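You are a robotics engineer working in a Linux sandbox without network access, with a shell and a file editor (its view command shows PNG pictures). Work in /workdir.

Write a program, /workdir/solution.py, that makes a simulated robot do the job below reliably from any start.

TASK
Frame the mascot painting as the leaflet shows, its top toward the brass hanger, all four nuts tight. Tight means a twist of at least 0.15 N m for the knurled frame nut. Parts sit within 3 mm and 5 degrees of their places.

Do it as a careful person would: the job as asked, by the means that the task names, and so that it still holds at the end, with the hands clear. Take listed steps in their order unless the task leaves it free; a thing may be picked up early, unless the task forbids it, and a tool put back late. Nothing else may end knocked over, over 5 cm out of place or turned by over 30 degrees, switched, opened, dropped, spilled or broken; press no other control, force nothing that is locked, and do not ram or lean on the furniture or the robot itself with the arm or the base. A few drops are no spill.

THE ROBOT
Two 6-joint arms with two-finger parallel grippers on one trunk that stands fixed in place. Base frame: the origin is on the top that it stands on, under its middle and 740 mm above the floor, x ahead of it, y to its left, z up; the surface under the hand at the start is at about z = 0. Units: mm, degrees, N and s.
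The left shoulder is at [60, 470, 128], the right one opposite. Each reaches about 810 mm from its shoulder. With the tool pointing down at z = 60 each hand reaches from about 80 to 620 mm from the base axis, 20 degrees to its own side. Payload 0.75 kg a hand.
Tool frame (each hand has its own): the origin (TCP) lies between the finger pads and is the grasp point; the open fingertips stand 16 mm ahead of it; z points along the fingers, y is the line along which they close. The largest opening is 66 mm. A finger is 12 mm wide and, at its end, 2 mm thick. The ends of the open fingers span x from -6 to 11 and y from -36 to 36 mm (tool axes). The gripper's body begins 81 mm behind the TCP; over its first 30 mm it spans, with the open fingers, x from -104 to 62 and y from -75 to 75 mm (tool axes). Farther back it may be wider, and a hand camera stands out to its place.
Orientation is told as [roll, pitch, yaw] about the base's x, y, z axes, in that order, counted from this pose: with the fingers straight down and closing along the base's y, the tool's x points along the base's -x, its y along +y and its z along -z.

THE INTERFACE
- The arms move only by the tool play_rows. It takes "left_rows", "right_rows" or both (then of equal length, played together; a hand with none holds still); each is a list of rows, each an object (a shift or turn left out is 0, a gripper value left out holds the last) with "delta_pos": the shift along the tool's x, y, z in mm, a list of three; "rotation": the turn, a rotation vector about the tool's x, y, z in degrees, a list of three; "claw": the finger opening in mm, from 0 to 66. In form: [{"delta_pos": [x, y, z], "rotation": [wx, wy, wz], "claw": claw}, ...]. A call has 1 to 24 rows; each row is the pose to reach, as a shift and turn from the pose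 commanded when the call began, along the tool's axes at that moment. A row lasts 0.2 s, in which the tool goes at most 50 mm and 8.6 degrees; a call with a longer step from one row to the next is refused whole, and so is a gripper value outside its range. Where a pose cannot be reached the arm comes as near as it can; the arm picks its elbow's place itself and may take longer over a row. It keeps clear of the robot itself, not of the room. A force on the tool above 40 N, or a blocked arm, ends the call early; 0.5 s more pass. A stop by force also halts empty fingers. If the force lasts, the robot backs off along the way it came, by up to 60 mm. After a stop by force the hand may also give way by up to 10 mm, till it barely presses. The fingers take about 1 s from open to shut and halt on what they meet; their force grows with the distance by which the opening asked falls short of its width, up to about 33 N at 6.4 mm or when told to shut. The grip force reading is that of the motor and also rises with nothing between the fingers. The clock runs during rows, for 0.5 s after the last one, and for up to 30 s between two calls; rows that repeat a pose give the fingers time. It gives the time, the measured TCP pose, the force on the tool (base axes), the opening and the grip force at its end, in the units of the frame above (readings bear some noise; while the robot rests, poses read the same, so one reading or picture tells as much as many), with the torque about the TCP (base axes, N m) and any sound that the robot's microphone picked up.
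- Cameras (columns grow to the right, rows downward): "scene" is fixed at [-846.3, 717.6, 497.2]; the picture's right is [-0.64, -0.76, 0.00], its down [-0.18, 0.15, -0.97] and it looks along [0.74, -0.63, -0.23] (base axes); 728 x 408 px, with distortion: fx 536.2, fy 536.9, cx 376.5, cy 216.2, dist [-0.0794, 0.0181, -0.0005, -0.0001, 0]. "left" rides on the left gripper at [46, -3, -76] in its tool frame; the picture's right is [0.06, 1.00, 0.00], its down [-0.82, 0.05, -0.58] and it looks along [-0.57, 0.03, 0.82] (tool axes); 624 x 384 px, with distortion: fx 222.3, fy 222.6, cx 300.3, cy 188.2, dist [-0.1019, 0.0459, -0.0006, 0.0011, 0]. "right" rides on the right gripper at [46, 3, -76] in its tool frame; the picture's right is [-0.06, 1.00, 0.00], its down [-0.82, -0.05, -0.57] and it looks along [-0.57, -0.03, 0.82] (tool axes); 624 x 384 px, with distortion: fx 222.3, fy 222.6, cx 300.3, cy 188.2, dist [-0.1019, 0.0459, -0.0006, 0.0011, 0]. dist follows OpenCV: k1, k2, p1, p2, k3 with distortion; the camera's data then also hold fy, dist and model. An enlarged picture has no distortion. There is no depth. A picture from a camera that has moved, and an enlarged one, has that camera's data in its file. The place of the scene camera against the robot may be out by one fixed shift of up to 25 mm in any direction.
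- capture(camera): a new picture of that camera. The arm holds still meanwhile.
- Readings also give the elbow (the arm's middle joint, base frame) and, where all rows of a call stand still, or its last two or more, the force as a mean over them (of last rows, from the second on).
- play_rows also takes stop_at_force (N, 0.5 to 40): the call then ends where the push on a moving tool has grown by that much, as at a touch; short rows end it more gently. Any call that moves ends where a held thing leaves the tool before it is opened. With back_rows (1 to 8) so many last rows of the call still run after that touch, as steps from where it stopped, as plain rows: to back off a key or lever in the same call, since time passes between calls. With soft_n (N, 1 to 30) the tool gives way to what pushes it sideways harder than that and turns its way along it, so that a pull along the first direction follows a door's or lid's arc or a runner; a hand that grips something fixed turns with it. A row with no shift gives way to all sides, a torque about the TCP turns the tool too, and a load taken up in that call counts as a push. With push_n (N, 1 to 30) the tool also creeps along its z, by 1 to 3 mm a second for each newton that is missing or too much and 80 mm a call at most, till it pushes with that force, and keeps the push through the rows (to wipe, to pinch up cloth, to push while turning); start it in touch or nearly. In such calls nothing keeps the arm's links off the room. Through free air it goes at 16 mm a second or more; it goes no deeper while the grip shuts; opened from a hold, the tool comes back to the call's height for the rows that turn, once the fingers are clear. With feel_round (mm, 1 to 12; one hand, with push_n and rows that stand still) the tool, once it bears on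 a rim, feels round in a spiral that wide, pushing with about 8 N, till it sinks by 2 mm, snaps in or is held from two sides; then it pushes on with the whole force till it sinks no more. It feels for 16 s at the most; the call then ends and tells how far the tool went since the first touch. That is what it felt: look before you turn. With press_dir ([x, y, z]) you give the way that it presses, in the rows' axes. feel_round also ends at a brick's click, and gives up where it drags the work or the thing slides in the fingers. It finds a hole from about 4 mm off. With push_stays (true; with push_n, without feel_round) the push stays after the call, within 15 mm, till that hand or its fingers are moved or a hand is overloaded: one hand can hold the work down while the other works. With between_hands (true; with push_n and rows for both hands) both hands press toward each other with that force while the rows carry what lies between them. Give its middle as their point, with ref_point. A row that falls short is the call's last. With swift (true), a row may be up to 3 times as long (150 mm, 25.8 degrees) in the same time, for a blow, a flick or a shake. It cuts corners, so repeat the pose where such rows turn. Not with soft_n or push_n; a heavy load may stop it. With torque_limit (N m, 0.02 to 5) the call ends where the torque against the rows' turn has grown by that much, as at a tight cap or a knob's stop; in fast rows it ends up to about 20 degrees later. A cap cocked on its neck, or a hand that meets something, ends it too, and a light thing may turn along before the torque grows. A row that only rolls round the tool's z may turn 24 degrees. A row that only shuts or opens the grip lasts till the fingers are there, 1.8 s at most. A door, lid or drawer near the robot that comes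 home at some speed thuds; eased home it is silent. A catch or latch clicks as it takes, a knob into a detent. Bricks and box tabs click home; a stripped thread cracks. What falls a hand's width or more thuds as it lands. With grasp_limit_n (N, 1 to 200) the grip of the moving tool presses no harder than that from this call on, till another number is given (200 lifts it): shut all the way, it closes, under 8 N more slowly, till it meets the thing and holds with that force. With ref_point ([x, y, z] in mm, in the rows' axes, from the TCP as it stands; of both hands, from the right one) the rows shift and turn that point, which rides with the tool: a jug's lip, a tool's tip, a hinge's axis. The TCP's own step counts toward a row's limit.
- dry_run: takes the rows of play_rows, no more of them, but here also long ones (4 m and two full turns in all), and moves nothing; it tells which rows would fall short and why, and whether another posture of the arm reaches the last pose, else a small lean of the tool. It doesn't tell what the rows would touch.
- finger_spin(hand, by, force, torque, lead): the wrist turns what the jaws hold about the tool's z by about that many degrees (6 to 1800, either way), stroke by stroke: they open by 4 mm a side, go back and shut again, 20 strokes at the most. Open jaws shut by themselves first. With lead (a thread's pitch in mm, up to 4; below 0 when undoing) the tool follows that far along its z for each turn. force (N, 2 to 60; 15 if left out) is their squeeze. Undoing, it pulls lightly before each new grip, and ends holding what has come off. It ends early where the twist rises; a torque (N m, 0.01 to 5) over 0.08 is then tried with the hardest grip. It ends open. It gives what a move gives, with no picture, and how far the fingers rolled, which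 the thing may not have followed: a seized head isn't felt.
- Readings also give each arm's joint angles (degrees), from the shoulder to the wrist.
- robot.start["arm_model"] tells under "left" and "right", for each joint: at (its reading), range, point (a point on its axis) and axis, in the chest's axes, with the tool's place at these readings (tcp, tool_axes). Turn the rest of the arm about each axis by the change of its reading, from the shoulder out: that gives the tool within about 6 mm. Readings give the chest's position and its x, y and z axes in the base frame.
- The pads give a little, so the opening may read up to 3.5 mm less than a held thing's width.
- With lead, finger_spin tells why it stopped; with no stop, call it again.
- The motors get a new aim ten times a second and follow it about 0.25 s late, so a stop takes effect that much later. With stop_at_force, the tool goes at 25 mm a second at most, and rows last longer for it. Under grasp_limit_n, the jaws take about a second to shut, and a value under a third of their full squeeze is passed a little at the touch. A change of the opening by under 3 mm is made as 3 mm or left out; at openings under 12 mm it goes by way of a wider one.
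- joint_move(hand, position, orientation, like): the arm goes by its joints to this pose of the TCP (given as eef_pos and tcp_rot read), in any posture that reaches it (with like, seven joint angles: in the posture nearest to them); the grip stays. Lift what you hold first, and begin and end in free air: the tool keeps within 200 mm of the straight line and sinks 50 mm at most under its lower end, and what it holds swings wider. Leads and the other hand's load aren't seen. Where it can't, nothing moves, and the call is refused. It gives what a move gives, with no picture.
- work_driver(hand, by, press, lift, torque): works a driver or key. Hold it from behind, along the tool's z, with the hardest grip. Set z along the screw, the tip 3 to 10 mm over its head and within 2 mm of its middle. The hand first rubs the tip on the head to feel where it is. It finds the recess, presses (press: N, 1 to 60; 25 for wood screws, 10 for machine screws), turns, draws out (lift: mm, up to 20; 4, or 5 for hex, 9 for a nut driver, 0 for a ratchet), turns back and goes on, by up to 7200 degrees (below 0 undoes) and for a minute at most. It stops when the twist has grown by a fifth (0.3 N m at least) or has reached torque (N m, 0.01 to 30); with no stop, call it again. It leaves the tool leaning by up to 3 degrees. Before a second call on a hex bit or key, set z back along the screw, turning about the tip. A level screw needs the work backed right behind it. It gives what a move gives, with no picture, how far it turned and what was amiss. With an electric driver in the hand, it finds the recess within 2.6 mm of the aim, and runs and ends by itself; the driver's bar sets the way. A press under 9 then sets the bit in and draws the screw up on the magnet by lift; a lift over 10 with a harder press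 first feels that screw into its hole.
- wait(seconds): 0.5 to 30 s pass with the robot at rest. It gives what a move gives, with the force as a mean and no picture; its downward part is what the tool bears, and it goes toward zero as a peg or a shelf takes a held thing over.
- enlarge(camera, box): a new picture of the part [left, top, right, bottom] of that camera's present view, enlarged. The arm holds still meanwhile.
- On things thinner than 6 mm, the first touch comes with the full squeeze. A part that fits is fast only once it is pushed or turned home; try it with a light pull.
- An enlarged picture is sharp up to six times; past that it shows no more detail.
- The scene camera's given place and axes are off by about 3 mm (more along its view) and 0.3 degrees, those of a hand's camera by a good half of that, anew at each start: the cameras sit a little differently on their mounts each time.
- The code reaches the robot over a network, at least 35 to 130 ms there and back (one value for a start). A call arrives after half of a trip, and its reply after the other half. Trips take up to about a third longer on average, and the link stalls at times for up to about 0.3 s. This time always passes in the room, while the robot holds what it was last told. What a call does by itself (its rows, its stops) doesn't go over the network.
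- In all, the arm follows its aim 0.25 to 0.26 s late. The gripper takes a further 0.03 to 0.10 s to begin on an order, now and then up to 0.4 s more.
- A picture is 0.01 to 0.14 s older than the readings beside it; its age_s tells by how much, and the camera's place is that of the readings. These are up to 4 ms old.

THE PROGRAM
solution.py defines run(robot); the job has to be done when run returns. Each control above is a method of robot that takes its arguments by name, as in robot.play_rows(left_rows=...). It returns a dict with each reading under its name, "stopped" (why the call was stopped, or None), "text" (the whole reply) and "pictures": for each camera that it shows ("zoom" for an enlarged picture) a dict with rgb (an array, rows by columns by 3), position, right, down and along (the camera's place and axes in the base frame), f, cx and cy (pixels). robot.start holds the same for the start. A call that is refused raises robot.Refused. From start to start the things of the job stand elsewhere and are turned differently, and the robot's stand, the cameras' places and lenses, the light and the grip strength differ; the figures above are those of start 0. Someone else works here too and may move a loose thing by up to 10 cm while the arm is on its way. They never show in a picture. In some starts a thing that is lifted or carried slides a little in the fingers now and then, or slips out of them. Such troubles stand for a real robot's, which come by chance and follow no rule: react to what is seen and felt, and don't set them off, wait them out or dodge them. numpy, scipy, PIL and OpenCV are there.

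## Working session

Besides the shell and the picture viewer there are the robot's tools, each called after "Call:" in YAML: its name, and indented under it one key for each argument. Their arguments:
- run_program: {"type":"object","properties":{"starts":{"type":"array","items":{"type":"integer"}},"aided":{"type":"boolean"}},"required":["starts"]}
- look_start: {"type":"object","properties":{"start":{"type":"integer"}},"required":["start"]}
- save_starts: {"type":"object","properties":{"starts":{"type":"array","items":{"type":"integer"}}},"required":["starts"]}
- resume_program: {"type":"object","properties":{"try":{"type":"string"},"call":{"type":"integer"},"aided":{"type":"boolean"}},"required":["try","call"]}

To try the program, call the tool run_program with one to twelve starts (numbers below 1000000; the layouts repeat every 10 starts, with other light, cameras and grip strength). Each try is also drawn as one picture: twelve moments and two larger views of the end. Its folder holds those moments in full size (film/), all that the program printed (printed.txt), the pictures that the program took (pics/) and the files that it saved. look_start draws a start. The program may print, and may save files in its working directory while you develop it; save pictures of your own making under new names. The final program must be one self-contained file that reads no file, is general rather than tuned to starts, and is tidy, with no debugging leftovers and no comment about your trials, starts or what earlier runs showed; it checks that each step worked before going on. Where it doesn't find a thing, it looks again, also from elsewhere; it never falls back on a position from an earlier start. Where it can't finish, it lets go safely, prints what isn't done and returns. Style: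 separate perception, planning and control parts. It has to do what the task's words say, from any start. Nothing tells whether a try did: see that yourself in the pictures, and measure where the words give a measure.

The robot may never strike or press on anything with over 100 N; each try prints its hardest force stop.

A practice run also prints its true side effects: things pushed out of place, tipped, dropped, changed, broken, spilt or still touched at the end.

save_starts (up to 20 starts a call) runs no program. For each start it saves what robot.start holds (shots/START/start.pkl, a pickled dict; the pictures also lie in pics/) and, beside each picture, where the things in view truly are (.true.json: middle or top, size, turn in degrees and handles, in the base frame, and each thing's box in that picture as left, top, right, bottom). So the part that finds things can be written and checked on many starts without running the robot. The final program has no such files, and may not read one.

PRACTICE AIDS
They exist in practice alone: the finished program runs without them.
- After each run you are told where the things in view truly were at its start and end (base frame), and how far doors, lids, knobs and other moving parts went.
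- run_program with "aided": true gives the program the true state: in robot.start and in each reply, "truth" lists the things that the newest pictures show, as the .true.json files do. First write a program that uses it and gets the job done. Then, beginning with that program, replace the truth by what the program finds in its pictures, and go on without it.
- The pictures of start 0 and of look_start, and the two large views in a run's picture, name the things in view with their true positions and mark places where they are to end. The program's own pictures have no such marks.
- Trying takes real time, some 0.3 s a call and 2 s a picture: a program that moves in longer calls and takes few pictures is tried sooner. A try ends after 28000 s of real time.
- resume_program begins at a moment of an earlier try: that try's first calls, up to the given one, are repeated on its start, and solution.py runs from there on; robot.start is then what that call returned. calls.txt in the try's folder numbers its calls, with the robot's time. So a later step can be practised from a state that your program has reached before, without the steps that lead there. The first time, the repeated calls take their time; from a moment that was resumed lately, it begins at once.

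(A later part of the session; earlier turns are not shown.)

```bash
cd /workdir && wc -l src/*.py dev/*.py && cat build.py && cat dev/harness.py
```

```text
   129 src/a_geometry.py
   105 src/b_kinematics.py
    59 src/c_parts.py
   340 src/d_vision.py
   344 src/e_find.py
   278 src/f_plan.py
   230 src/g_control.py
   572 src/i_job.py
    62 dev/harness.py
    13 dev/x1.py
    21 dev/x10.py
    25 dev/x2.py
    25 dev/x3.py
    19 dev/x4.py
    23 dev/x5.py
     9 dev/x6.py
    21 dev/x7.py
    16 dev/x8.py
     5 dev/x9.py
     2 dev/xa.py
     2 dev/xb.py
  2300 total
import sys,glob,base64,zlib,pickle
src=''.join(open(f).read() for f in sorted(glob.glob('/workdir/src/[a-z]_*.py'))).rstrip()+'\n'
if len(sys.argv)>1:
    st=''
    if len(sys.argv)>2:
        d=open(sys.argv[2],'rb').read(); st=base64.b64encode(zlib.compress(d)).decode(); print('resume at call',pickle.loads(d)[0])
    src+='\nSTATE=%r\n'%st+open('/workdir/dev/harness.py').read()+open('/workdir/dev/%s.py'%sys.argv[1]).read()
compile(src,'solution.py','exec'); open('/workdir/solution.py','w').write(src); print(src.count('\n'),'lines')

import pickle, base64, zlib, traceback, os, time
np.set_printoptions(suppress=True,linewidth=220,precision=2)
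OUT=open('out.txt','w')
def print(*a,**k): OUT.write(' '.join(str(x) for x in a)+'\n'); OUT.flush()
class Recorder:
    def __init__(s,robot,count=0):
        s._r=robot; s.start=robot.start; s.Refused=robot.Refused; s.log=[]; s.count=count; s.truth={}; s.time=robot.start.get('time_s',0); s.last=robot.start
    def __getstate__(s): return {}
    def __setstate__(s,d): pass
    def __getattr__(s,name):
        if name.startswith('_'): raise AttributeError(name)
        def f(**kw):
            try: r=getattr(s._r,name)(**kw)
            except s.Refused as e:
                s.count+=REFUSED_COUNTS; s.log.append((name,kw,str(e))); print('REFUSED',name,str(e)[:200]); raise
            s.count+=1
            k=dict(r); k['pictures']={c:{a:b for a,b in p.items() if a!='rgb'} for c,p in r.get('pictures',{}).items()}
            s.log.append((name,kw,k)); s.time=r.get('time_s',s.time); s.last=r
            if r.get('truth'): s.truth=r['truth']
            return r
        return f
REFUSED_COUNTS=1
VIEWS=[]
_view_of=Arm.view_of
def view_of(self,picture):
    v=_view_of(self,picture); VIEWS.append(dict(side=self.side,camera=v.camera.copy(),joints=v.joints,hue=v.hue,mount=self.model.mount(),opening=self.opening,call=self.robot.count,meta={a:b for a,b in picture.items() if a!='rgb'})); v.number=len(VIEWS)-1; return v
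Arm.view_of=view_of
def checkpoint(job,name):
    pickle.dump((job.robot.count,state_of(job)),open('ck_%s.pkl'%name,'wb')); print('CHECKPOINT',name,'call',job.robot.count,'t',job.robot.time,'views',len(VIEWS))
def state_of(job):
    import io
    class P(pickle.Pickler):
        def persistent_id(s,o):
            if isinstance(o,Recorder): return 'robot'
            if isinstance(o,Plate): return 'plate:'+o.name
            if isinstance(o,type) and globals().get(o.__name__) is o and o.__module__==Arm.__module__: return 'class:'+o.__name__
    b=io.BytesIO(); P(b).dump(job); return b.getvalue()
def load_state(data,robot):
    import io
    class U(pickle.Unpickler):
        def persistent_load(s,i):
            if i=='robot': return robot
            if i.startswith('plate:'): return [p for p in (PANEL,)+LAYERS if p.name==i[6:]][0]
            return globals()[i[6:]]
    return U(io.BytesIO(data)).load()
def trace(*a): print(*[np.round(x,2) if isinstance(x,float) else x for x in a])
def show(A,tag=''):
    print(tag,A.side[0],'t%.0f'%A.robot.time,'p',A.tool[:3,3].round(1),'dp',(A.tool-A.goal)[:3,3].round(1),'dq',A.joints-A.goal_joints,'F',A.force,'M',A.torque,'w',A.opening)
def truth(job,name):
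    return [(t['centre'],t['yaw'],t['tilt'],t['foot_top_z']) for t in job.robot.truth if name in t['name']]
def run(robot):
    rec=Recorder(robot)
    try:
        if STATE:
            rec.count,data=pickle.loads(zlib.decompress(base64.b64decode(STATE))); job=load_state(data,rec); [job.__dict__.setdefault(k,v) for k,v in dict(tight=[],tried_grips=[],setbacks=0).items()]
        else: job=Job(rec)
        for a in (job.left,job.right): a.__dict__.setdefault('way_back',[])
        experiment(job)
    except Exception: print(traceback.format_exc())
    finally:
        pickle.dump((rec.start,rec.log,VIEWS),open('log.pkl','wb')); print('END t',rec.time,'calls',rec.count,'views',len(VIEWS),'cpu %.0f'%time.process_time())
```

```bash
cd /workdir && cat src/g_control.py
```

```text
# ======================================================================================
# Control: one arm
# ======================================================================================

ROW_SHIFT, ROW_TURN, CALL_ROWS = 38.0, 6.5, 24
WIDE_OPEN, FREE_AIR = 66.0, 190.0
# How far each joint lags before friction lets it go; the signs keep a shake of all joints small at the tool.
STICK = np.array([0.4, 0.8, -0.65, 0.45, 0.35, 0.5])
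DRAG = np.array([0.3, 0.65, 0.55, 0.15, 0.2, 0.33])
SAG = np.array([0.16, 0.2, 0.8, 0.3])


class Arm:
    """Moves one arm. Poses are true ones, as far as its model knows."""

    def __init__(self, robot, side):
        self.robot, self.side = robot, side
        self.model = ArmModel(robot.start, side)
        self.partner = None
        self.hue = TABLE_HUE
        self.lead = np.zeros(6)
        self.way_back = []
        self.read(robot.start)
        self.goal_joints = self.joints
        self.command = self.command_for(self.joints)

    @property
    def tool(self):
        return self.model.true_pose(self.joints)

    @property
    def goal(self):
        return self.model.true_pose(self.goal_joints)

    @property
    def roll_angle(self):
        return self.model.clockwise * self.joints[5]

    def read(self, reply):
        rotation = Rotation.from_euler("xyz", reply[self.side + "_tcp_rot"], degrees=True).as_matrix() @ TOOL_DOWN
        self.joints = self.model.refine(pose(reply[self.side + "_eef_pos"], rotation),
                                        np.array(reply[self.side + "_joint angles"])[JOINTS])
        self.opening = reply[self.side + "_grip_width"]
        self.force = np.array(reply[self.side + "_contact_force"])
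        self.torque = np.array(reply[self.side + "_ft_torque"])

    def ask(self, control, **arguments):
        try:
            return getattr(self.robot, control)(**arguments)
        except self.robot.Refused as refusal:
            raise Failure(f"{control} was refused: {refusal}") from refusal

    def call(self, control, **arguments):
        reply = self.ask(control, **arguments)
        self.read(reply)
        self.partner.read(reply)
        return reply

    def command_for(self, joints):
        """The pose to ask for so that the soft joints come to rest at these readings."""
        return self.model.read_pose(joints + self.lead - np.r_[0, SAG * self.model.weight_torques(joints), 0])

    def take_over(self):
        """Goes on from where a stop has left the arm."""
        self.goal_joints, self.command = self.joints, self.command_for(self.joints)
        angles = Rotation.from_matrix(self.command[:3, :3] @ TOOL_DOWN).as_euler("xyz", degrees=True)
        with suppress(Failure):
            self.call("joint_move", hand=self.side, position=self.command[:3, 3].tolist(), orientation=angles.tolist(),
                      like=np.insert(self.joints, 2, 0.0).tolist())

    def rows_for(self, path, claw=None):
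        steps = [step_between(self.command, self.command_for(joints)).tolist() for joints in path]
        fingers = {} if claw is None else {"claw": float(claw)}
        return {self.side + "_rows": [dict(delta_pos=six[:3], rotation=six[3:], **fingers) for six in steps]}

    def play(self, path, claw=None, **options):
        """Plays joint readings, one a row. True if a torque limit has ended that."""
        for first in range(0, len(path), CALL_ROWS):
            part = path[first:first + CALL_ROWS]
            reply = self.call("play_rows", **self.rows_for(part, claw), **options)
            self.goal_joints, self.command = part[-1], self.command_for(part[-1])
            if reply["stopped"] or "out of reach" in reply["text"]:
                trace("STOP", self.tool[:3, 3], reply["stopped"], [line for line in reply["text"].split("\n") if "out of reach" in line])
                self.take_over()
                why = reply["stopped"] or "out of reach"
                if "torque grew" in why:
                    return True
                if "left the tool" in why:
                    self.way_back = []
                raise Failure(f"the {self.side} arm was stopped: {why}")
        return False

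    def can_reach(self, way, claw):
        """Whether the robot would let the hand go down through poses, with some room to spare at the last two."""
        goals = way + [shifted(goal, offset) for goal in way[-2:] for offset in circle(6, 6)]
        path = [posture_for(self.model, goal) for goal in goals]
        with suppress(Failure):
            return all(joints is not None for joints in path) and "fall short" not in self.ask("dry_run", **self.rows_for(path, claw))["text"]
        return False

    def follow(self, path, **options):
        """Plays a path with each joint asked ahead by its drag, and leaves the joints slack at the end."""
        last, lean, pushed = self.goal_joints, np.zeros(6), []
        for joints in path:
            lean = np.clip(lean + (joints - last) / 0.2, -1, 1)
            pushed.append(joints + lean * DRAG)
            last = joints
        return self.play(pushed + [pushed[-1], last], **options)

    def move(self, *goals, pace=ROW_SHIFT, **options):
        """Goes through poses along straight lines, by at most `pace` mm a row."""
        path = straight_path(self.model, self.goal_joints, goals, pace, min(ROW_TURN, pace / 3))
        if path is None:
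            raise Failure(f"the {self.side} arm can't reach {np.round(goals[-1][:3, 3])}")
        return self.follow(path, **options)

    def travel(self, goal, **options):
        """Goes by the joints, through free air, to a pose that points more or less down."""
        joints = posture_for(self.model, goal)
        if joints is None:
            raise Failure(f"the {self.side} arm can't reach {np.round(goal[:3, 3])}")
        return self.follow(free_path(self.model, self.goal_joints, joints, ROW_SHIFT, ROW_TURN), **options)

    def settle(self, within):
        """Shakes the joints free of friction and learns their lag, till the tool is that near to its goal."""
        goal = self.goal_joints
        for gain in (0.8, 0.5):
            self.play([goal + STICK * size * (-1) ** k for k, size in enumerate(np.linspace(2.0, 0.6, 8))] + [goal])
            self.lead = self.lead + gain * (goal - self.joints)
            if np.linalg.norm((self.tool - self.goal)[:3, 3]) < within:
                break

    def centre(self, points, within, tries=12):
        """Nudges the joints toward their goal till points of the tool stand that near to theirs, seen from above."""
        goal = self.goal_joints
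        for attempt in range(tries):
            miss = carry(self.tool, points) - carry(self.goal, points)
            if np.linalg.norm(miss * [1, 1, 0.3], axis=-1).max() < within * (1 + attempt / tries):
                return True
            error = goal - self.joints
            self.lead = np.clip(self.lead + 0.4 * error, -1.5, 1.5)
            push = 0.7 * DRAG * np.clip(error / 0.25, -1, 1)
            self.play([goal + push, goal + push, goal])
        return False

    def raised(self, joints, point, height):
        """The joints with a point of the tool raised by the shoulder alone."""
        return joints + np.eye(6)[1] * height / self.model.slope(joints, point)[2, 1]

    def poise(self, contact, points, gap, within):
        """Goes to where lower() by `gap` will bring the tool to the contact pose."""
        joints = self.model.joints_for(contact, self.goal_joints)
        if joints is None:
            raise Failure(f"the {self.side} arm can't reach {np.round(contact[:3, 3])}")
        self.move(self.model.true_pose(self.raised(joints, np.mean(points, 0), gap)), pace=10)
        return self.centre(points, within)

    def lower(self, point, drop, pace=1.5):
        """Lowers a point of the tool by the shoulder alone, so that friction keeps the other joints where
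        they are. What stops it early is pressed with about a newton for each millimetre that is missing."""
        first = self.goal_joints
        return self.follow(list(np.linspace(first, self.raised(first, point, -drop), 2 + int(abs(drop) / pace))[1:]))

    def stir(self, radius):
        """Goes twice round a small level circle, and back to its middle."""
        ring = circle(radius, 8)
        self.move(*(shifted(self.goal, offset) for offset in np.vstack([ring, 0.6 * ring, np.zeros(3)])))

    def roll(self, angle, pace=23.0, **options):
        """Turns the last joint alone, to the given angle."""
        first, last = self.goal_joints, self.model.rolled(self.goal_joints, angle)
        return self.play(list(np.linspace(first, last, 2 + int(abs(last[5] - first[5]) / pace))[1:]), **options)

    def swing(self, point, angle, pace, **options):
        """Turns the upright hand clockwise about a point of the tool, by `pace` degrees a row."""
        axis = carry(self.goal, point)
        return self.move(*(swung(self.goal, axis, -part * UP) for part in np.arange(pace, angle, pace)), **options)

    def grip(self, claw):
        self.call("play_rows", **{self.side + "_rows": [{"claw": float(claw)}]})
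        if claw:
            self.way_back = []
        return self.opening

    def withdraw(self):
        """Draws the hand back along its fingers, and up into free air."""
        if self.goal[2, 3] < FREE_AIR - 5:
            back = backed(self.goal, 45)
            self.move(back, shifted(back, max(FREE_AIR - back[2, 3], 0) * UP), pace=18)

    def let_go(self):
        """Sets what the hand carries down where it was taken, opens and withdraws."""
        with suppress(Failure):
            if self.way_back and self.opening > 1:
                self.move(shifted(self.goal, max(self.way_back[0][2, 3] - self.goal[2, 3], 0) * UP), pace=10)
                if self.way_back[0][2, 2] < -0.5:
                    self.travel(self.way_back[0])
                self.move(*self.way_back, pace=8)
        if self.opening < WIDE_OPEN - 20:
            self.grip(max(self.opening + 8, NUT_OPENING))
        self.withdraw()

    def park(self):
        place = down_pose([130, 270 * np.sign(self.model.points[0, 1]), 330])
        if self.opening < WIDE_OPEN - 3 or np.abs(step_between(self.goal, place)).max() > 12:
            self.travel(place, claw=WIDE_OPEN)

    def view_of(self, picture):
        joints = self.model.refine(camera_pose(picture) @ inverse(self.model.read_mount), self.joints)
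        view = View(picture, self.model.true_pose(joints) @ self.model.mount(), self.hue, self.model.mount(), self.opening)
        view.joints = joints
        for piece in hand_pieces(self.partner.opening):
            if view.depth(carry(self.partner.tool, piece)).min() > 20:
                view.hide(carry(self.partner.tool, piece))
        return view

    def look(self):
        return self.view_of(self.ask("capture", camera=self.side)["pictures"][self.side])

    def zoom(self, points):
        """An enlarged picture that takes in the given points."""
        lens = self.model.lens
        local = carry(inverse(self.tool @ self.model.mount()), points)
        pixels = cv2.projectPoints(local, np.zeros(3), np.zeros(3), lens["matrix"], lens["dist"])[0][:, 0]
        size = np.minimum(np.max(np.ptp(pixels, axis=0) / lens["size"]), 1) * lens["size"]
        corner = np.clip((pixels.min(0) + pixels.max(0) - size) / 2, 0, lens["size"] - size)
        window = np.round(np.r_[corner, corner + size]).astype(int).tolist()
        return self.view_of(self.ask("enlarge", camera=self.side, box=window)["pictures"]["zoom"])
```

```bash
cd /workdir && sed -n 1,300p src/i_job.py
```

```text
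# ======================================================================================
# Control: the job
# ======================================================================================

TIGHT, PROOF_TORQUE = 0.15, 0.2


class Job:
    """The steps of the job. Each begins by looking, and raises Failure where a check shows that it hasn't worked."""

    def __init__(self, robot):
        self.robot = robot
        self.left, self.right = Arm(robot, "left"), Arm(robot, "right")
        self.left.partner, self.right.partner = self.right, self.left
        self.panel = self.stand = None
        self.slots = dict(zip((PAINTING, PANE, MOUNT), SLOTS))
        self.laid, self.tight, self.tried_grips = [], [], []
        self.setbacks = 0

    def do(self):
        for arm in (self.left, self.right):
            arm.take_over()
        self.persist(self.calibrate_arms)
        checkpoint(self, "cal")
        self.assemble()

    def assemble(self):
        for part in SHEETS[len(self.laid):]:
            self.persist(self.clear_lane)
            self.persist(self.fetch_sheet, part)
            self.persist(self.thread_sheet, part, tries=4, keep_hold=True)
            self.release_sheet(part)
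            checkpoint(self, part.name)
        if FRAME not in self.laid:
            self.persist(self.lay_frame)
            checkpoint(self, "framed")
        # Crosswise, beginning where the mast leaves the least room.
        nearest = np.linalg.norm(carry(self.panel, STUD_TOPS), axis=1).argmin()
        for corner in (nearest + np.array([0, 2, 1, 3]))[len(self.tight):] % 4:
            self.persist(self.fasten, corner, tries=8)
            checkpoint(self, "tight%d" % len(self.tight))

    def persist(self, step, *arguments, tries=5, keep_hold=False):
        for self.setbacks in range(tries):
            try:
                return step(*arguments)
            except Failure as failure:
                trace("RETRY", step.__name__, failure)
                if self.setbacks == tries - 1:
                    raise
                if not keep_hold:
                    self.stand_clear()

    def stand_clear(self):
        for arm in (self.left, self.right):
            for _ in range(3):
                with suppress(Failure):
                    arm.let_go()
                    arm.park()
                    break

    # ---- what is where ----------------------------------------------------------------

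    @property
    def stack_level(self):
        return PANEL_TOP + sum(part.thickness for part in self.laid)

    @property
    def uppermost(self):
        return [part for part in [PANEL] + self.laid if part.colour][-1]

    def room(self, nuts=(), views=None, shift=0):
        room = Room(FreeTable(views) if views else None)
        room.add_panel(shifted(self.panel, shift), self.stack_level)
        room.add_nuts(nuts)
        return room

    def over_panel(self, frame):
        """A pose given from the point of the table under the panel's middle."""
        return levelled(self.panel, 0) @ frame

    def find_panel(self):
        for arm in (self.left, self.right):
            arm.model.errors = 0 * arm.model.errors
            arm.park()
            arm.hue = table_hue(arm.look())
        self.panel = search_flat([self.right.look()], "panel", PANEL_MIDDLE, HALF)[1]
        self.right.move(down_pose(np.r_[self.panel[:2, 3] + [-30, -20], 240 + 20 * self.setbacks]))
        score, self.panel = search_flat([self.right.look()], "panel", PANEL_MIDDLE, HALF)
        trace("panel", score, self.panel[:2, 3], yaw_of(self.panel))
        require(score > 0.3, "the back panel is out of sight")

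    def calibrate_arms(self):
        """Learns where the hands truly are, by looking at the bare panel from several sides."""
        self.find_panel()
        sightings = []
        for arm, tools in ((self.right, RIGHT_SIGHTS), (self.left, LEFT_SIGHTS), (self.right, RIGHT_SIGHTS[1:2])):
            for tool in tools:
                arm.move(self.over_panel(tool))
                arm.play([arm.goal_joints])
                view = arm.look()
                fit = sight_bare_panel(view, self.panel)
                if fit.quality > 0.5:
                    sightings.append((arm.model, view.joints, inverse(view.camera) @ fit.frame, fit.information))
                    self.panel, sizes = calibrate(sightings, self.panel)
                trace("sight", arm.side, fit.quality, sizes.round(1), self.panel[:2, 3], yaw_of(self.panel))
            arm.park()
            require(fit.quality > 0.5, "the back panel isn't where it was")
        require(sizes[-1] < 6 and np.sum(sizes < 6) >= len(RIGHT_SIGHTS + LEFT_SIGHTS) - 2, "the views of the back panel disagree")

    def locate_panel(self, arm, cover=None):
        """Finds the panel anew from high above, as it is loose and may have been moved. Gives the view of it.
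        `cover` is the pose of a layer that is held above it."""
        side = 1 if arm is self.left else -1
        for offset in np.roll([[0, 120 * side, 245], [-40, 160 * side, 260], [60, 150 * side, 260]], -self.setbacks, 0):
            arm.travel(tool_pose(carry(self.panel, 20 * UP) + offset, -offset, -X_AXIS))
            score, rough = find_stack(without_layer(arm.look(), cover), self.panel, self.uppermost)
            if score < 0.3:
                trace("LOST", score)
                continue
            view = without_layer(arm.zoom(carry(rough, box(HALF + 15, 0, 40))), cover)
            fit = fit_stack(view, rough, self.uppermost, 4, 2)
            trace("locate", view.number, score, fit.quality, step_between(self.panel, rough)[[0, 1, 5]], step_between(rough, fit.frame), fit.frame[:2, 3] + [14, 0], [t[:2] for t in truth(self, "back")])
            if fit.quality > 0.5:
                middle = carry(fit.frame, (self.stack_level - PANEL_MIDDLE) * UP)
                self.panel = flat_pose(view.on_level(view.project(middle), self.stack_level) * [1, 1, 0] + PANEL_MIDDLE * UP, yaw_of(fit.frame))
                return view
        raise Failure("the back panel is out of sight")

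    def survey(self):
        """Views of the table on the right, and the places of the nuts that still lie there."""
        views = []
        for x in (270, 10, 130):
            self.right.travel(down_pose([x, (-260, -200, -310)[self.setbacks % 3], 330]), claw=WIDE_OPEN)
            views.append(self.right.look())
            hide_panel(views[-1], self.panel, self.stack_level)
        return views, find_nuts(views)

    # ---- room for the hand ------------------------------------------------------------

    def clear_lane(self):
        """Moves aside what lies where the hand's rail will come down."""
        for _ in range(5):
            views, nuts = self.survey()
            frame, nuts = find_frame(views), nuts[:4]
            in_way = [nut for nut in nuts if in_lane(self.panel, nut + circle(NUT_RADIUS, 8))]
            if in_way:
                self.shift_nut(views, frame, nuts, in_way[0])
            elif frame is not None and in_lane(self.panel, carry(frame, FRAME_SHAPE)):
                self.shift_frame(views, frame, nuts, rail_lane(self.panel))
            else:
                return
        raise Failure("there is no room for the hand beside the panel")

    def shift_nut(self, views, frame, nuts, nut):
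        arm, room = self.right, self.room([other for other in nuts if other is not nut], views)
        if frame is not None:
            room.add_frame(frame, 0, FRAME.thickness)
        grip = self.grip_for(arm, room, nut)
        require(grip is not None, "a nut that is in the way can't be reached")
        room.add_box(*rail_lane(self.panel))
        for place in free_places(room, np.zeros((1, 3)), nut, 40)[:200:4]:
            way = nut_approach(shifted(grip, place))
            if room.clearance(way, NUT_OPENING) > 8 and arm.can_reach(way, NUT_OPENING):
                self.pick_nut(arm, nut, grip)
                arm.way_back = way
                return arm.let_go()
        raise Failure("there is no free place for a nut that is in the way")

    def shift_frame(self, views, frame, nuts, lane=None):
        """Slides the lying frame to a better place nearby."""
        arm = self.right
        for grip, goal in islice(frame_shifts(arm.model, self.room(nuts, views), frame, lane), 60):
            if all(arm.can_reach(frame_approach(place @ grip), FRAME_OPENING) for place in (frame, goal)):
                trace("shift frame", frame[:2, 3], yaw_of(frame), grip[:2, 3], goal[:2, 3], yaw_of(goal))
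                self.take_frame(frame, grip)
                arm.move(shifted(arm.goal, 9 * UP), shifted(goal @ grip, 9 * UP), shifted(goal @ grip, 2 * UP), pace=8)
                arm.grip(FRAME_OPENING)
                return arm.withdraw()
        raise Failure("there is no free place for the frame")

    def shift_panel(self, nut, others):
        """Slides the whole stack a little away from a nut that lies too close to it."""
        arm = self.right
        for grip, way in stack_shifts(self.panel, nut):
            if (all(arm.can_reach(frame_approach(tool), FRAME_OPENING) for tool in (grip, shifted(grip, way)))
                    and self.grip_for(arm, self.room(others, shift=0.7 * way), nut) is not None):
                trace("shift panel", grip[:2, 3], way)
                arm.travel(backed(grip, 100), claw=FRAME_OPENING)
                arm.move(backed(grip, 25))
                arm.centre(FINGERTIPS, 1.5)
                self.grip_bar(grip)
                arm.move(shifted(grip, way), pace=3)
                arm.centre(FINGERTIPS, 3)
                arm.grip(FRAME_OPENING)
                return arm.withdraw()
        raise Failure("a nut lies where the hand can't get at it")

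    # ---- the sheets -------------------------------------------------------------------

    def find_stand(self):
        opaque = [slot for part, slot in self.slots.items() if part.colour]
        yaws = np.arange(-88, 90, 8) if not self.laid else yaw_of(self.stand) + np.arange(-40, 41, 8)
        self.left.travel(down_pose([(130, 60, 180)[self.setbacks % 3], 270, 330]), claw=WIDE_OPEN)
        view = self.left.look()
        hide_panel(view, self.panel, self.stack_level)
        score, stand = search_stand([view], opaque, (170, 260), 190, yaws)
        trace("stand", score, stand[:2, 3], yaw_of(stand))
        return stand

    def sight_sheet(self, part, near):
        """The pose of a sheet in the stand as the left camera sees it now."""
        view = self.left.look()
        stand = fit_stand(view, near, self.slots)
        trace("stand fit", view.number, stand.quality, step_between(near, stand.frame)[[0, 1, 5]])
        require(stand.quality > 0.4, "the stand isn't where it was")
        self.stand = stand.frame
        sheet = self.stand @ in_slot(self.slots[part] + 2)
        if part.colour is None:
            return sheet
        fit = fit_standing_sheet(view, part, sheet)
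        trace("sheet fit", fit.quality, step_between(sheet, fit.frame))
        require(fit.quality > 0.5, f"the {part.name} isn't in its slot")
        return fit.frame

    def fetch_sheet(self, part):
        """The left hand draws a sheet out of the stand by its top edge, and hands it to the right one."""
        arm, stand = self.left, self.find_stand()
        arm.travel(stand @ down_pose([-50, self.slots[part] * 0.8, 250]))
        sheet = self.sight_sheet(part, stand)
        arm.move(backed(sheet @ TOP_GRIP, 42))
        arm.settle(2.5)
        change = step_between(sheet, self.sight_sheet(part, self.stand))
        require(np.linalg.norm(change * [0, 0.5, 1, 2, 0, 0]) < 6, "the stand has been moved")
        grip = sheet @ pose(change[2] * UP) @ TOP_GRIP
        arm.move(grip, pace=8, claw=30)
        show(arm, "at sheet")
        require(arm.grip(0) > part.thickness / 3, f"the fingers missed the {part.name}")
        arm.move(backed(grip, 30), pace=4)
        arm.way_back = [backed(grip, height) for height in (225, 40, 2)]
        arm.move(arm.way_back[0], pace=25)
        show(arm, "lifted")
        self.hand_over(part)

    def hand_over(self, part):
        """The right hand takes the sheet by a short edge, so that it can lay it level."""
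        left, right = self.left, self.right
        giving, taking = MEETING @ TOP_GRIP, MEETING @ SIDE_GRIP
        left.move(giving, pace=25)
        left.settle(3)
        right.travel(backed(taking, 65), claw=40)
        right.settle(3)
        right.move(taking, pace=12)
        require(right.grip(0) > part.thickness / 3, f"the right hand missed the {part.name}")
        show(right, "taken")
        trace("meeting", [t for t in truth(self, part.name)])
        left.grip(30)
        right.way_back = [over_studs(self.panel, part, gap, 0) @ SIDE_GRIP for gap in (110, 2)]
        del self.slots[part]
        left.move(backed(giving, 75), pace=20)

    def thread_sheet(self, part):
        left, right = self.left, self.right
        left.move(self.over_panel(down_pose([10, 250, 340], -90)), claw=WIDE_OPEN)
        require(right.opening > part.thickness / 3, f"the {part.name} has slipped out of the hand")
        right.move(shifted(beside_studs(self.panel, part), [0, 20, 110]) @ SIDE_GRIP, pace=30)
        self.locate_panel(left, right.tool @ inverse(SIDE_GRIP))
        right.move(shifted(beside_studs(self.panel, part), 15 * UP) @ SIDE_GRIP, pace=30)
        left.move(self.over_panel(down_pose([0, 60, 230], -90)))
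        self.thread_on(part, inverse(SIDE_GRIP))

    def release_sheet(self, part):
        """Lets the sheet slide down the studs, and draws the lower finger out from under it."""
        right = self.right
        right.grip(13)
        tips = carry(right.goal, FINGERTIPS)
        tilted = swung(right.goal, tips, -6 * self.panel[:3, 0])
        right.move(tilted, shifted(swung(tilted, tips, 12 * UP), self.panel[:3, :3] @ [0, -42, 5]), pace=6)
        right.move(self.over_panel(tool_pose([0, -150, 170], [0, 1, -0.2], -X_AXIS)),
                   self.over_panel(tool_pose([30, -190, 230], [0, 1, -0.9], -X_AXIS)))
        right.park()
        self.check_seat(part)

    # ---- onto the studs ---------------------------------------------------------------

    def sight_layer(self, part, guess, reach=8, swing=4):
        view = self.left.zoom(carry(guess, rectangle(HALF + reach)))
        fit = fit_drooping_layer(view, part, guess, reach, swing)
        trace("layer", view.number, fit.quality, step_between(guess, fit.frame), stud_misses(self.panel, part, fit.frame)[[0, 2]].round(1).tolist())
        require(fit.quality > 0.45, f"the {part.name} isn't where it should be")
        return fit.frame

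    def sight_studs(self, layer):
        """Finds the panel anew, by the part of it that a layer above leaves in sight."""
        view = without_layer(self.left.zoom(carry(self.panel, box(HALF + 15, 0, 40))), layer, 3)
        stack = fit_stack(view, self.panel, self.uppermost)
        close = without_layer(self.left.zoom(carry(stack.frame, HOLES[2:] * [1.3, 1, 1] + [0, 0, 30])), layer, 3)
        studs = fit_studs([close], stack.frame, self.stack_level)
        trace("stack", view.number, stack.quality, step_between(self.panel, stack.frame), "studs", studs.quality, step_between(stack.frame, studs.frame)[[0, 1, 5]])
        require(stack.quality > 0.45 and studs.quality > 0.4, "the back panel isn't where it was")
```

```bash
cd /workdir && sed -n 300,580p src/i_job.py
```

```text
        require(stack.quality > 0.45 and studs.quality > 0.4, "the back panel isn't where it was")
        self.panel = studs.frame

    def thread_on(self, part, held):
        """The right hand lowers a layer over the studs while the left camera watches.
        `held` is about where the layer is in the tool's frame; gives where it truly is."""
        arm = self.right
        for attempt in range(4):
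            if attempt % 2 == 0:
                if attempt:
                    arm.move(beside_studs(self.panel, part) @ inverse(held), pace=10)
                held = inverse(arm.tool) @ self.sight_layer(part, arm.tool @ held, 25, 16)
                self.sight_studs(arm.tool @ held)
            for gap, within in ((12, 2.0), (5, 0.6)):
                arm.poise(over_studs(self.panel, part, 0, 1) @ inverse(held), carry(held, HOLES), gap, within)
                held = inverse(arm.tool) @ self.sight_layer(part, arm.tool @ held)
            arm.lower(carry(held, HOLES[:2].mean(0)), gap + 6)
            for radius in (2.0, 3.0, 0):
                misses = stud_misses(self.panel, part, self.sight_layer(part, arm.tool @ held))
                show(arm, "low")
                if misses[2:, 2].mean() < -4 and misses[:2, 2].mean() < -2 and np.linalg.norm(misses[:, :2], axis=1).max() < 3.5:
                    return held
                if radius:
                    arm.stir(radius)
            arm.lower(held[:3, 3], -25)
        raise Failure(f"the {part.name} would not go over the studs")

    def check_seat(self, part):
        seat = seat_of(self.panel, part)
        corners = carry(inverse(seat) @ self.sight_layer(part, seat), HOLES)
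        trace("seat", part.name, corners[:, 2], truth(self, part.name if part is not FRAME else "red"))
        require(corners[:, 2].max() < 6, f"the {part.name} hasn't gone down on the studs")
        self.laid.append(part)
        self.left.park()

    # ---- the frame --------------------------------------------------------------------

    def grip_bar(self, grip):
        self.right.move(grip, pace=8)
        show(self.right, "at frame")
        require(abs(self.right.grip(0) - FRAME_BAR) < 4.5, "the fingers missed the frame")

    def take_frame(self, frame, grip):
        """The right hand shuts on a bar of the lying frame; `grip` is the tool's pose in the frame."""
        arm = self.right
        arm.travel(backed(frame @ grip, 130), claw=FRAME_OPENING)
        frame = self.sight_frame(frame)
        arm.move(backed(frame @ grip, 40), pace=28)
        arm.centre(FINGERTIPS, 1.5)
        self.grip_bar(self.sight_frame(frame) @ grip)

    def sight_frame(self, guess):
        view = self.right.look()
        hide_panel(view, self.panel, self.stack_level)
        fit = fit_frame([view], guess)
        trace("frame", view.number, fit.quality, step_between(guess, fit.frame))
        require(fit.quality > 0.5, "the frame isn't where it was")
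        return levelled(fit.frame, fit.frame[2, 3])

    def ready_frame(self):
        """The pose of the lying frame, once it lies where it can be lifted."""
        arm = self.right
        for _ in range(4):
            views, nuts = self.survey()
            frame = find_frame(views)
            require(frame is not None, "the frame is out of sight")
            if can_lift(arm.model, self.room(nuts[:4]), frame, 0) and arm.can_reach(frame_approach(frame @ FRAME_GRIP), FRAME_OPENING):
                return frame
            self.shift_frame(views, frame, nuts[:4])
        raise Failure("the frame lies where it can't be lifted")

    def lay_frame(self):
        left, right = self.left, self.right
        self.take_frame(self.ready_frame(), FRAME_GRIP)
        self.locate_panel(left)
        left.travel(self.over_panel(down_pose([0, 85, 230], -90)))
        grip, waiting = right.goal, shifted(beside_studs(self.panel, FRAME), 25 * UP) @ FRAME_GRIP
        right.move(shifted(grip, 20 * UP), pace=6)
        right.way_back = frame_approach(shifted(grip, UP))
        right.move(shifted(grip, (waiting - grip)[2, 3] * UP), waiting, pace=18)
        held = self.thread_on(FRAME, inverse(FRAME_GRIP))
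        right.move(shifted(seat_of(self.panel, FRAME), 3 * UP) @ inverse(held), pace=2)
        show(right, "frame down")
        right.grip(FRAME_OPENING)
        right.withdraw()
        right.park()
        self.check_seat(FRAME)

    # ---- the nuts ---------------------------------------------------------------------

    def sight_nut(self, arm, guess, reach, rise=1.0):
        """The middle of an upright nut as this arm's camera sees it."""
        view = arm.zoom(around(guess, reach + 20))
        fit = fit_nut(view, pose(guess), reach, rise, 0.3)
        trace("nut", view.number, fit.quality, fit.in_sight, fit.frame[:3, 3].round(1), fit.frame[:3, 3] - guess)
        require(is_nut(fit), "the nut isn't where it should be")
        return fit.frame[:3, 3]

    def nut_in_hand(self, arm):
        """The pose in the tool's frame of a nut that sits squarely between the pads."""
        guess = arm.tool @ inverse(nut_grip(0, 0))
        view = arm.zoom(around(guess[:3, 3], 25))
        fit = fit_nut(view, guess, 0, 3, 1)
        held = arm.model.mount() @ inverse(view.camera) @ fit.frame
        trace("in hand", view.number, fit.quality, held[:3, 3], held[:3, 2])
        require(fit.quality > 0.65, "the nut sits askew in the fingers")
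        return held

    def grip_for(self, arm, room, nut):
        """A grip on a nut that the arm can reach and hasn't tried yet, or None."""
        for grip in nut_grips(arm.model, room, nut):
            tool = shifted(grip, nut)
            if all(np.abs(step_between(tried, tool)).max() > 8 for tried in self.tried_grips) and arm.can_reach(nut_approach(tool), NUT_OPENING):
                return grip
        return None

    def pick_nut(self, arm, nut, grip):
        way = nut_approach(shifted(grip, nut))
        self.tried_grips.append(way[-1])
        trace("pick", arm.side, nut, yaw_of(grip), angle_between(grip[:3, 2], -UP) * np.sign(grip[2, 0]))
        arm.travel(way[0], claw=NUT_OPENING)
        seen = nut
        for stop, reach in ((2, 15), (3, 5)):
            arm.move(way[stop], pace=20)
            arm.centre(FINGERTIPS, reach / 4)
            seen = self.sight_nut(arm, np.r_[seen[:2], nut[2]], reach)
            way = nut_approach(shifted(grip, seen))
        arm.move(way[-1], pace=6)
        arm.centre(FINGERTIPS, 1.0, 3)
        show(arm, "at nut")
        require(NUT_WIDTHS[0] < arm.grip(0) < NUT_WIDTHS[1], "the fingers missed the nut")
        arm.way_back = way
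        arm.move(way[2], way[0], pace=20)

    def rest_nut(self, grip):
        """The right hand sets its nut down on the pane, from where either hand can take it upright."""
        arm, place = self.right, carry(levelled(self.panel, seat_height(FRAME)), [-15, -10, NUT_HEIGHT / 2])
        lean = grip[:3, 2] if grip[2, 2] > -0.99 else -grip[:3, 0]
        tool = shifted(flat_pose([0, 0, 0], 90 - np.degrees(np.arctan2(lean[1], lean[0]))) @ grip, place)
        arm.travel(shifted(tool, 90 * UP))
        arm.move(shifted(tool, 15 * UP), pace=20)
        arm.move(shifted(tool, -1.0 * UP), pace=3)
        arm.grip(NUT_OPENING + 4)
        arm.move(shifted(tool, 110 * UP), pace=20)
        return place

    def nut_from_table(self):
        """The place of a nut on the table and the right hand's grip for it."""
        arm = self.right
        for _ in range(3):
            nuts, cornered = self.survey()[1], None
            for guess in nuts:
                others = [other for other in nuts[:4 - len(self.tight)] if other is not guess]
                arm.travel(down_pose([np.clip(guess[0] - 30, 10, 270), arm.goal[1, 3], 330]))
                with suppress(Failure):
                    nut = np.r_[self.sight_nut(arm, guess, 10, 0.1)[:2], guess[2]]
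                    grip = self.grip_for(arm, self.room(others), nut)
                    if grip is not None:
                        return nut, grip
                    cornered = nut, others
            require(cornered is not None, "a nut is out of sight")
            self.shift_panel(*cornered)
            self.locate_panel(arm)
        raise Failure("a nut lies where the hand can't get at it")

    def get_nut(self, arm, loose):
        """Gets a nut squarely into an arm's fingers: one that lies loose on the stack, else one from the table."""
        right = self.right
        nut, grip = (loose[0], self.grip_for(right, self.room(), loose[0])) if loose else self.nut_from_table()
        require(grip is not None, "a nut lies where the hand can't get at it")
        self.pick_nut(right, nut, grip)
        if arm is not right or angle_between(grip[:3, 2], -UP) > 5:
            nut = self.rest_nut(grip)
            arm.partner.park()
            grip = self.grip_for(arm, self.room(), nut)
            require(grip is not None, "the nut on the pane is out of reach")
            self.pick_nut(arm, nut, grip)

    def over_stud(self, arm, top, roll):
        """Goes to look at a stud from close by. Gives the upright tool's pose at the stud's top."""
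        self.locate_panel(arm)
        stud = carry(self.panel, top)
        tool = pose(stud, arm.model.true_pose(arm.model.rolled(upright_posture(arm.model, stud + 40 * UP), roll))[:3, :3])
        arm.travel(backed(tool, 90))
        arm.move(tool @ STUD_SIGHT, pace=15)
        return tool

    def start_nut(self, arm, top, first, last):
        """Sets the nut that an arm holds on a stud and gives it its first turn. Gives the stud's top."""
        tool = self.over_stud(arm, top, first)
        for _ in range(3):
            view = arm.zoom(around(tool[:3, 3], 28))
            view.hide(carry(arm.tool, PADS + box((13, 13), 2, 20)))
            corner = fit_corner(view, pose(tool[:3, 3], self.panel[:3, :3]), top)
            stud, held = fit_stud(view, corner.frame, top), self.nut_in_hand(arm)
            trace("stud", view.number, corner.quality, stud.quality, stud.frame[:3, 3] - tool[:3, 3])
            require(is_bare(view, stud), "the stud isn't where it was")
            tool[:3, 3] = view.on_level(view.project(stud.frame[:3, 3]), STUD_TOP)
            if self.feel_for_stud(arm, tool, carry(held, -NUT_HEIGHT / 2 * UP)):
                arm.way_back = []
                arm.swing(held[:3, 3], min(last - first, 200), 6)
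                return tool[:3, 3]
            arm.move(tool @ STUD_SIGHT, pace=15)
        raise Failure("the nut would not go on the stud")

    def feel_for_stud(self, arm, stud, mouth):
        """Touches the stud's top with the nut's rim, then dabs about till the nut sinks deeper than that."""
        rim = None
        for offset in np.vstack([4.5 * Y_AXIS, np.zeros((2, 3)), circle(1.5, 6)[[0, 2, 4, 1, 3, 5]]]):
            arm.poise(stud @ pose(offset - mouth), mouth[None], 3.5, 1.0 if rim is None else 0.6)
            arm.lower(mouth, 7.5 if rim is None else 9.5)
            height = carry(arm.tool, mouth)[2]
            trace("dab", offset, carry(inverse(stud) @ arm.tool, mouth), arm.force)
            if rim is None:
                rim = height
                stud = shifted(stud, np.clip(rim - stud[2, 3], -2, 2) * UP)
            elif height < rim - 1.4:
                return True
            rim = max(rim, height)
            arm.lower(mouth, -11, pace=3)
        return False

    def screw_down(self, arm, axis, first, last):
        """Turns a nut down, stroke by stroke, till it stands on the frame and has twice borne the torque."""
        borne, gap = 0, 5.0
        for _ in range(30):
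            end = arm.roll_angle
            arm.grip(NUT_OPENING)
            nut = self.sight_nut(arm, np.r_[axis[:2], NUT_SEAT + gap], 5, 2)
            gap = nut[2] - NUT_SEAT
            trace("stroke", borne, gap, round(end), arm.tool[:3, 3] - nut, [t[0] for t in truth(self, "nut") if np.linalg.norm(t[0] - nut) < 20])
            if borne >= 2:
                return require(gap < 3, "a nut sticks on its stud")
            if np.linalg.norm((nut - axis)[:2]) > 1.5:
                axis = nut
            # Going back by whole sixths of a turn, the pads meet the knurl as they left it.
            start = end - 60 * ((end - first + 10) // 60)
            # Near its seat the nut needs the middle of the pads; before that, the last joint alone can spin it.
            seating = borne or gap < 2 + (last - start) / 360
            arm.roll(start)
            arm.move(down_pose(np.r_[axis[:2], TURNING_LEVEL], yaw_of(arm.goal) + 180) @ pose(-PADS * bool(seating)), pace=4)
            arm.centre(np.zeros(3), 1.2, 4)
            require(NUT_WIDTHS[0] < arm.grip(0) < NUT_WIDTHS[1], "the fingers missed the nut")
            if borne:
                stopped = arm.swing(PADS, min(last - start, 72), 3, torque_limit=PROOF_TORQUE)
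            elif seating:
                stopped = arm.swing(PADS, last - start, 6, torque_limit=TIGHT)
            else:
                stopped = arm.roll(last, torque_limit=TIGHT)
            borne = borne + 1 if stopped else 0
        raise Failure("a nut won't go down its stud")

    def fasten(self, corner):
        """Puts a nut on a stud, unless it has one, and tightens it with the arm that reaches it best."""
        top = STUD_TOPS[corner]
        mounted, loose = nuts_on_stack(self.locate_panel(self.right), self.panel)
        trace("on stack", mounted, loose, [t[0] for t in truth(self, "nut") if t[0][2] > 50])
        stud = carry(self.panel, top)
        arm = self.right if reaches_well(self.right.model, stud + 90 * UP) else self.left
        first, last = roll_range(arm.model, upright_posture(arm.model, np.r_[stud[:2], TURNING_LEVEL]))
        if corner in mounted:
            arm.partner.park()
            stud = self.over_stud(arm, top, first)[:3, 3]
        else:
            self.get_nut(arm, loose)
            stud = self.start_nut(arm, top, first, last)
        self.screw_down(arm, stud, first, last)
        self.tight.append(corner)
        self.tried_grips = []
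        arm.withdraw()
        arm.park()
```

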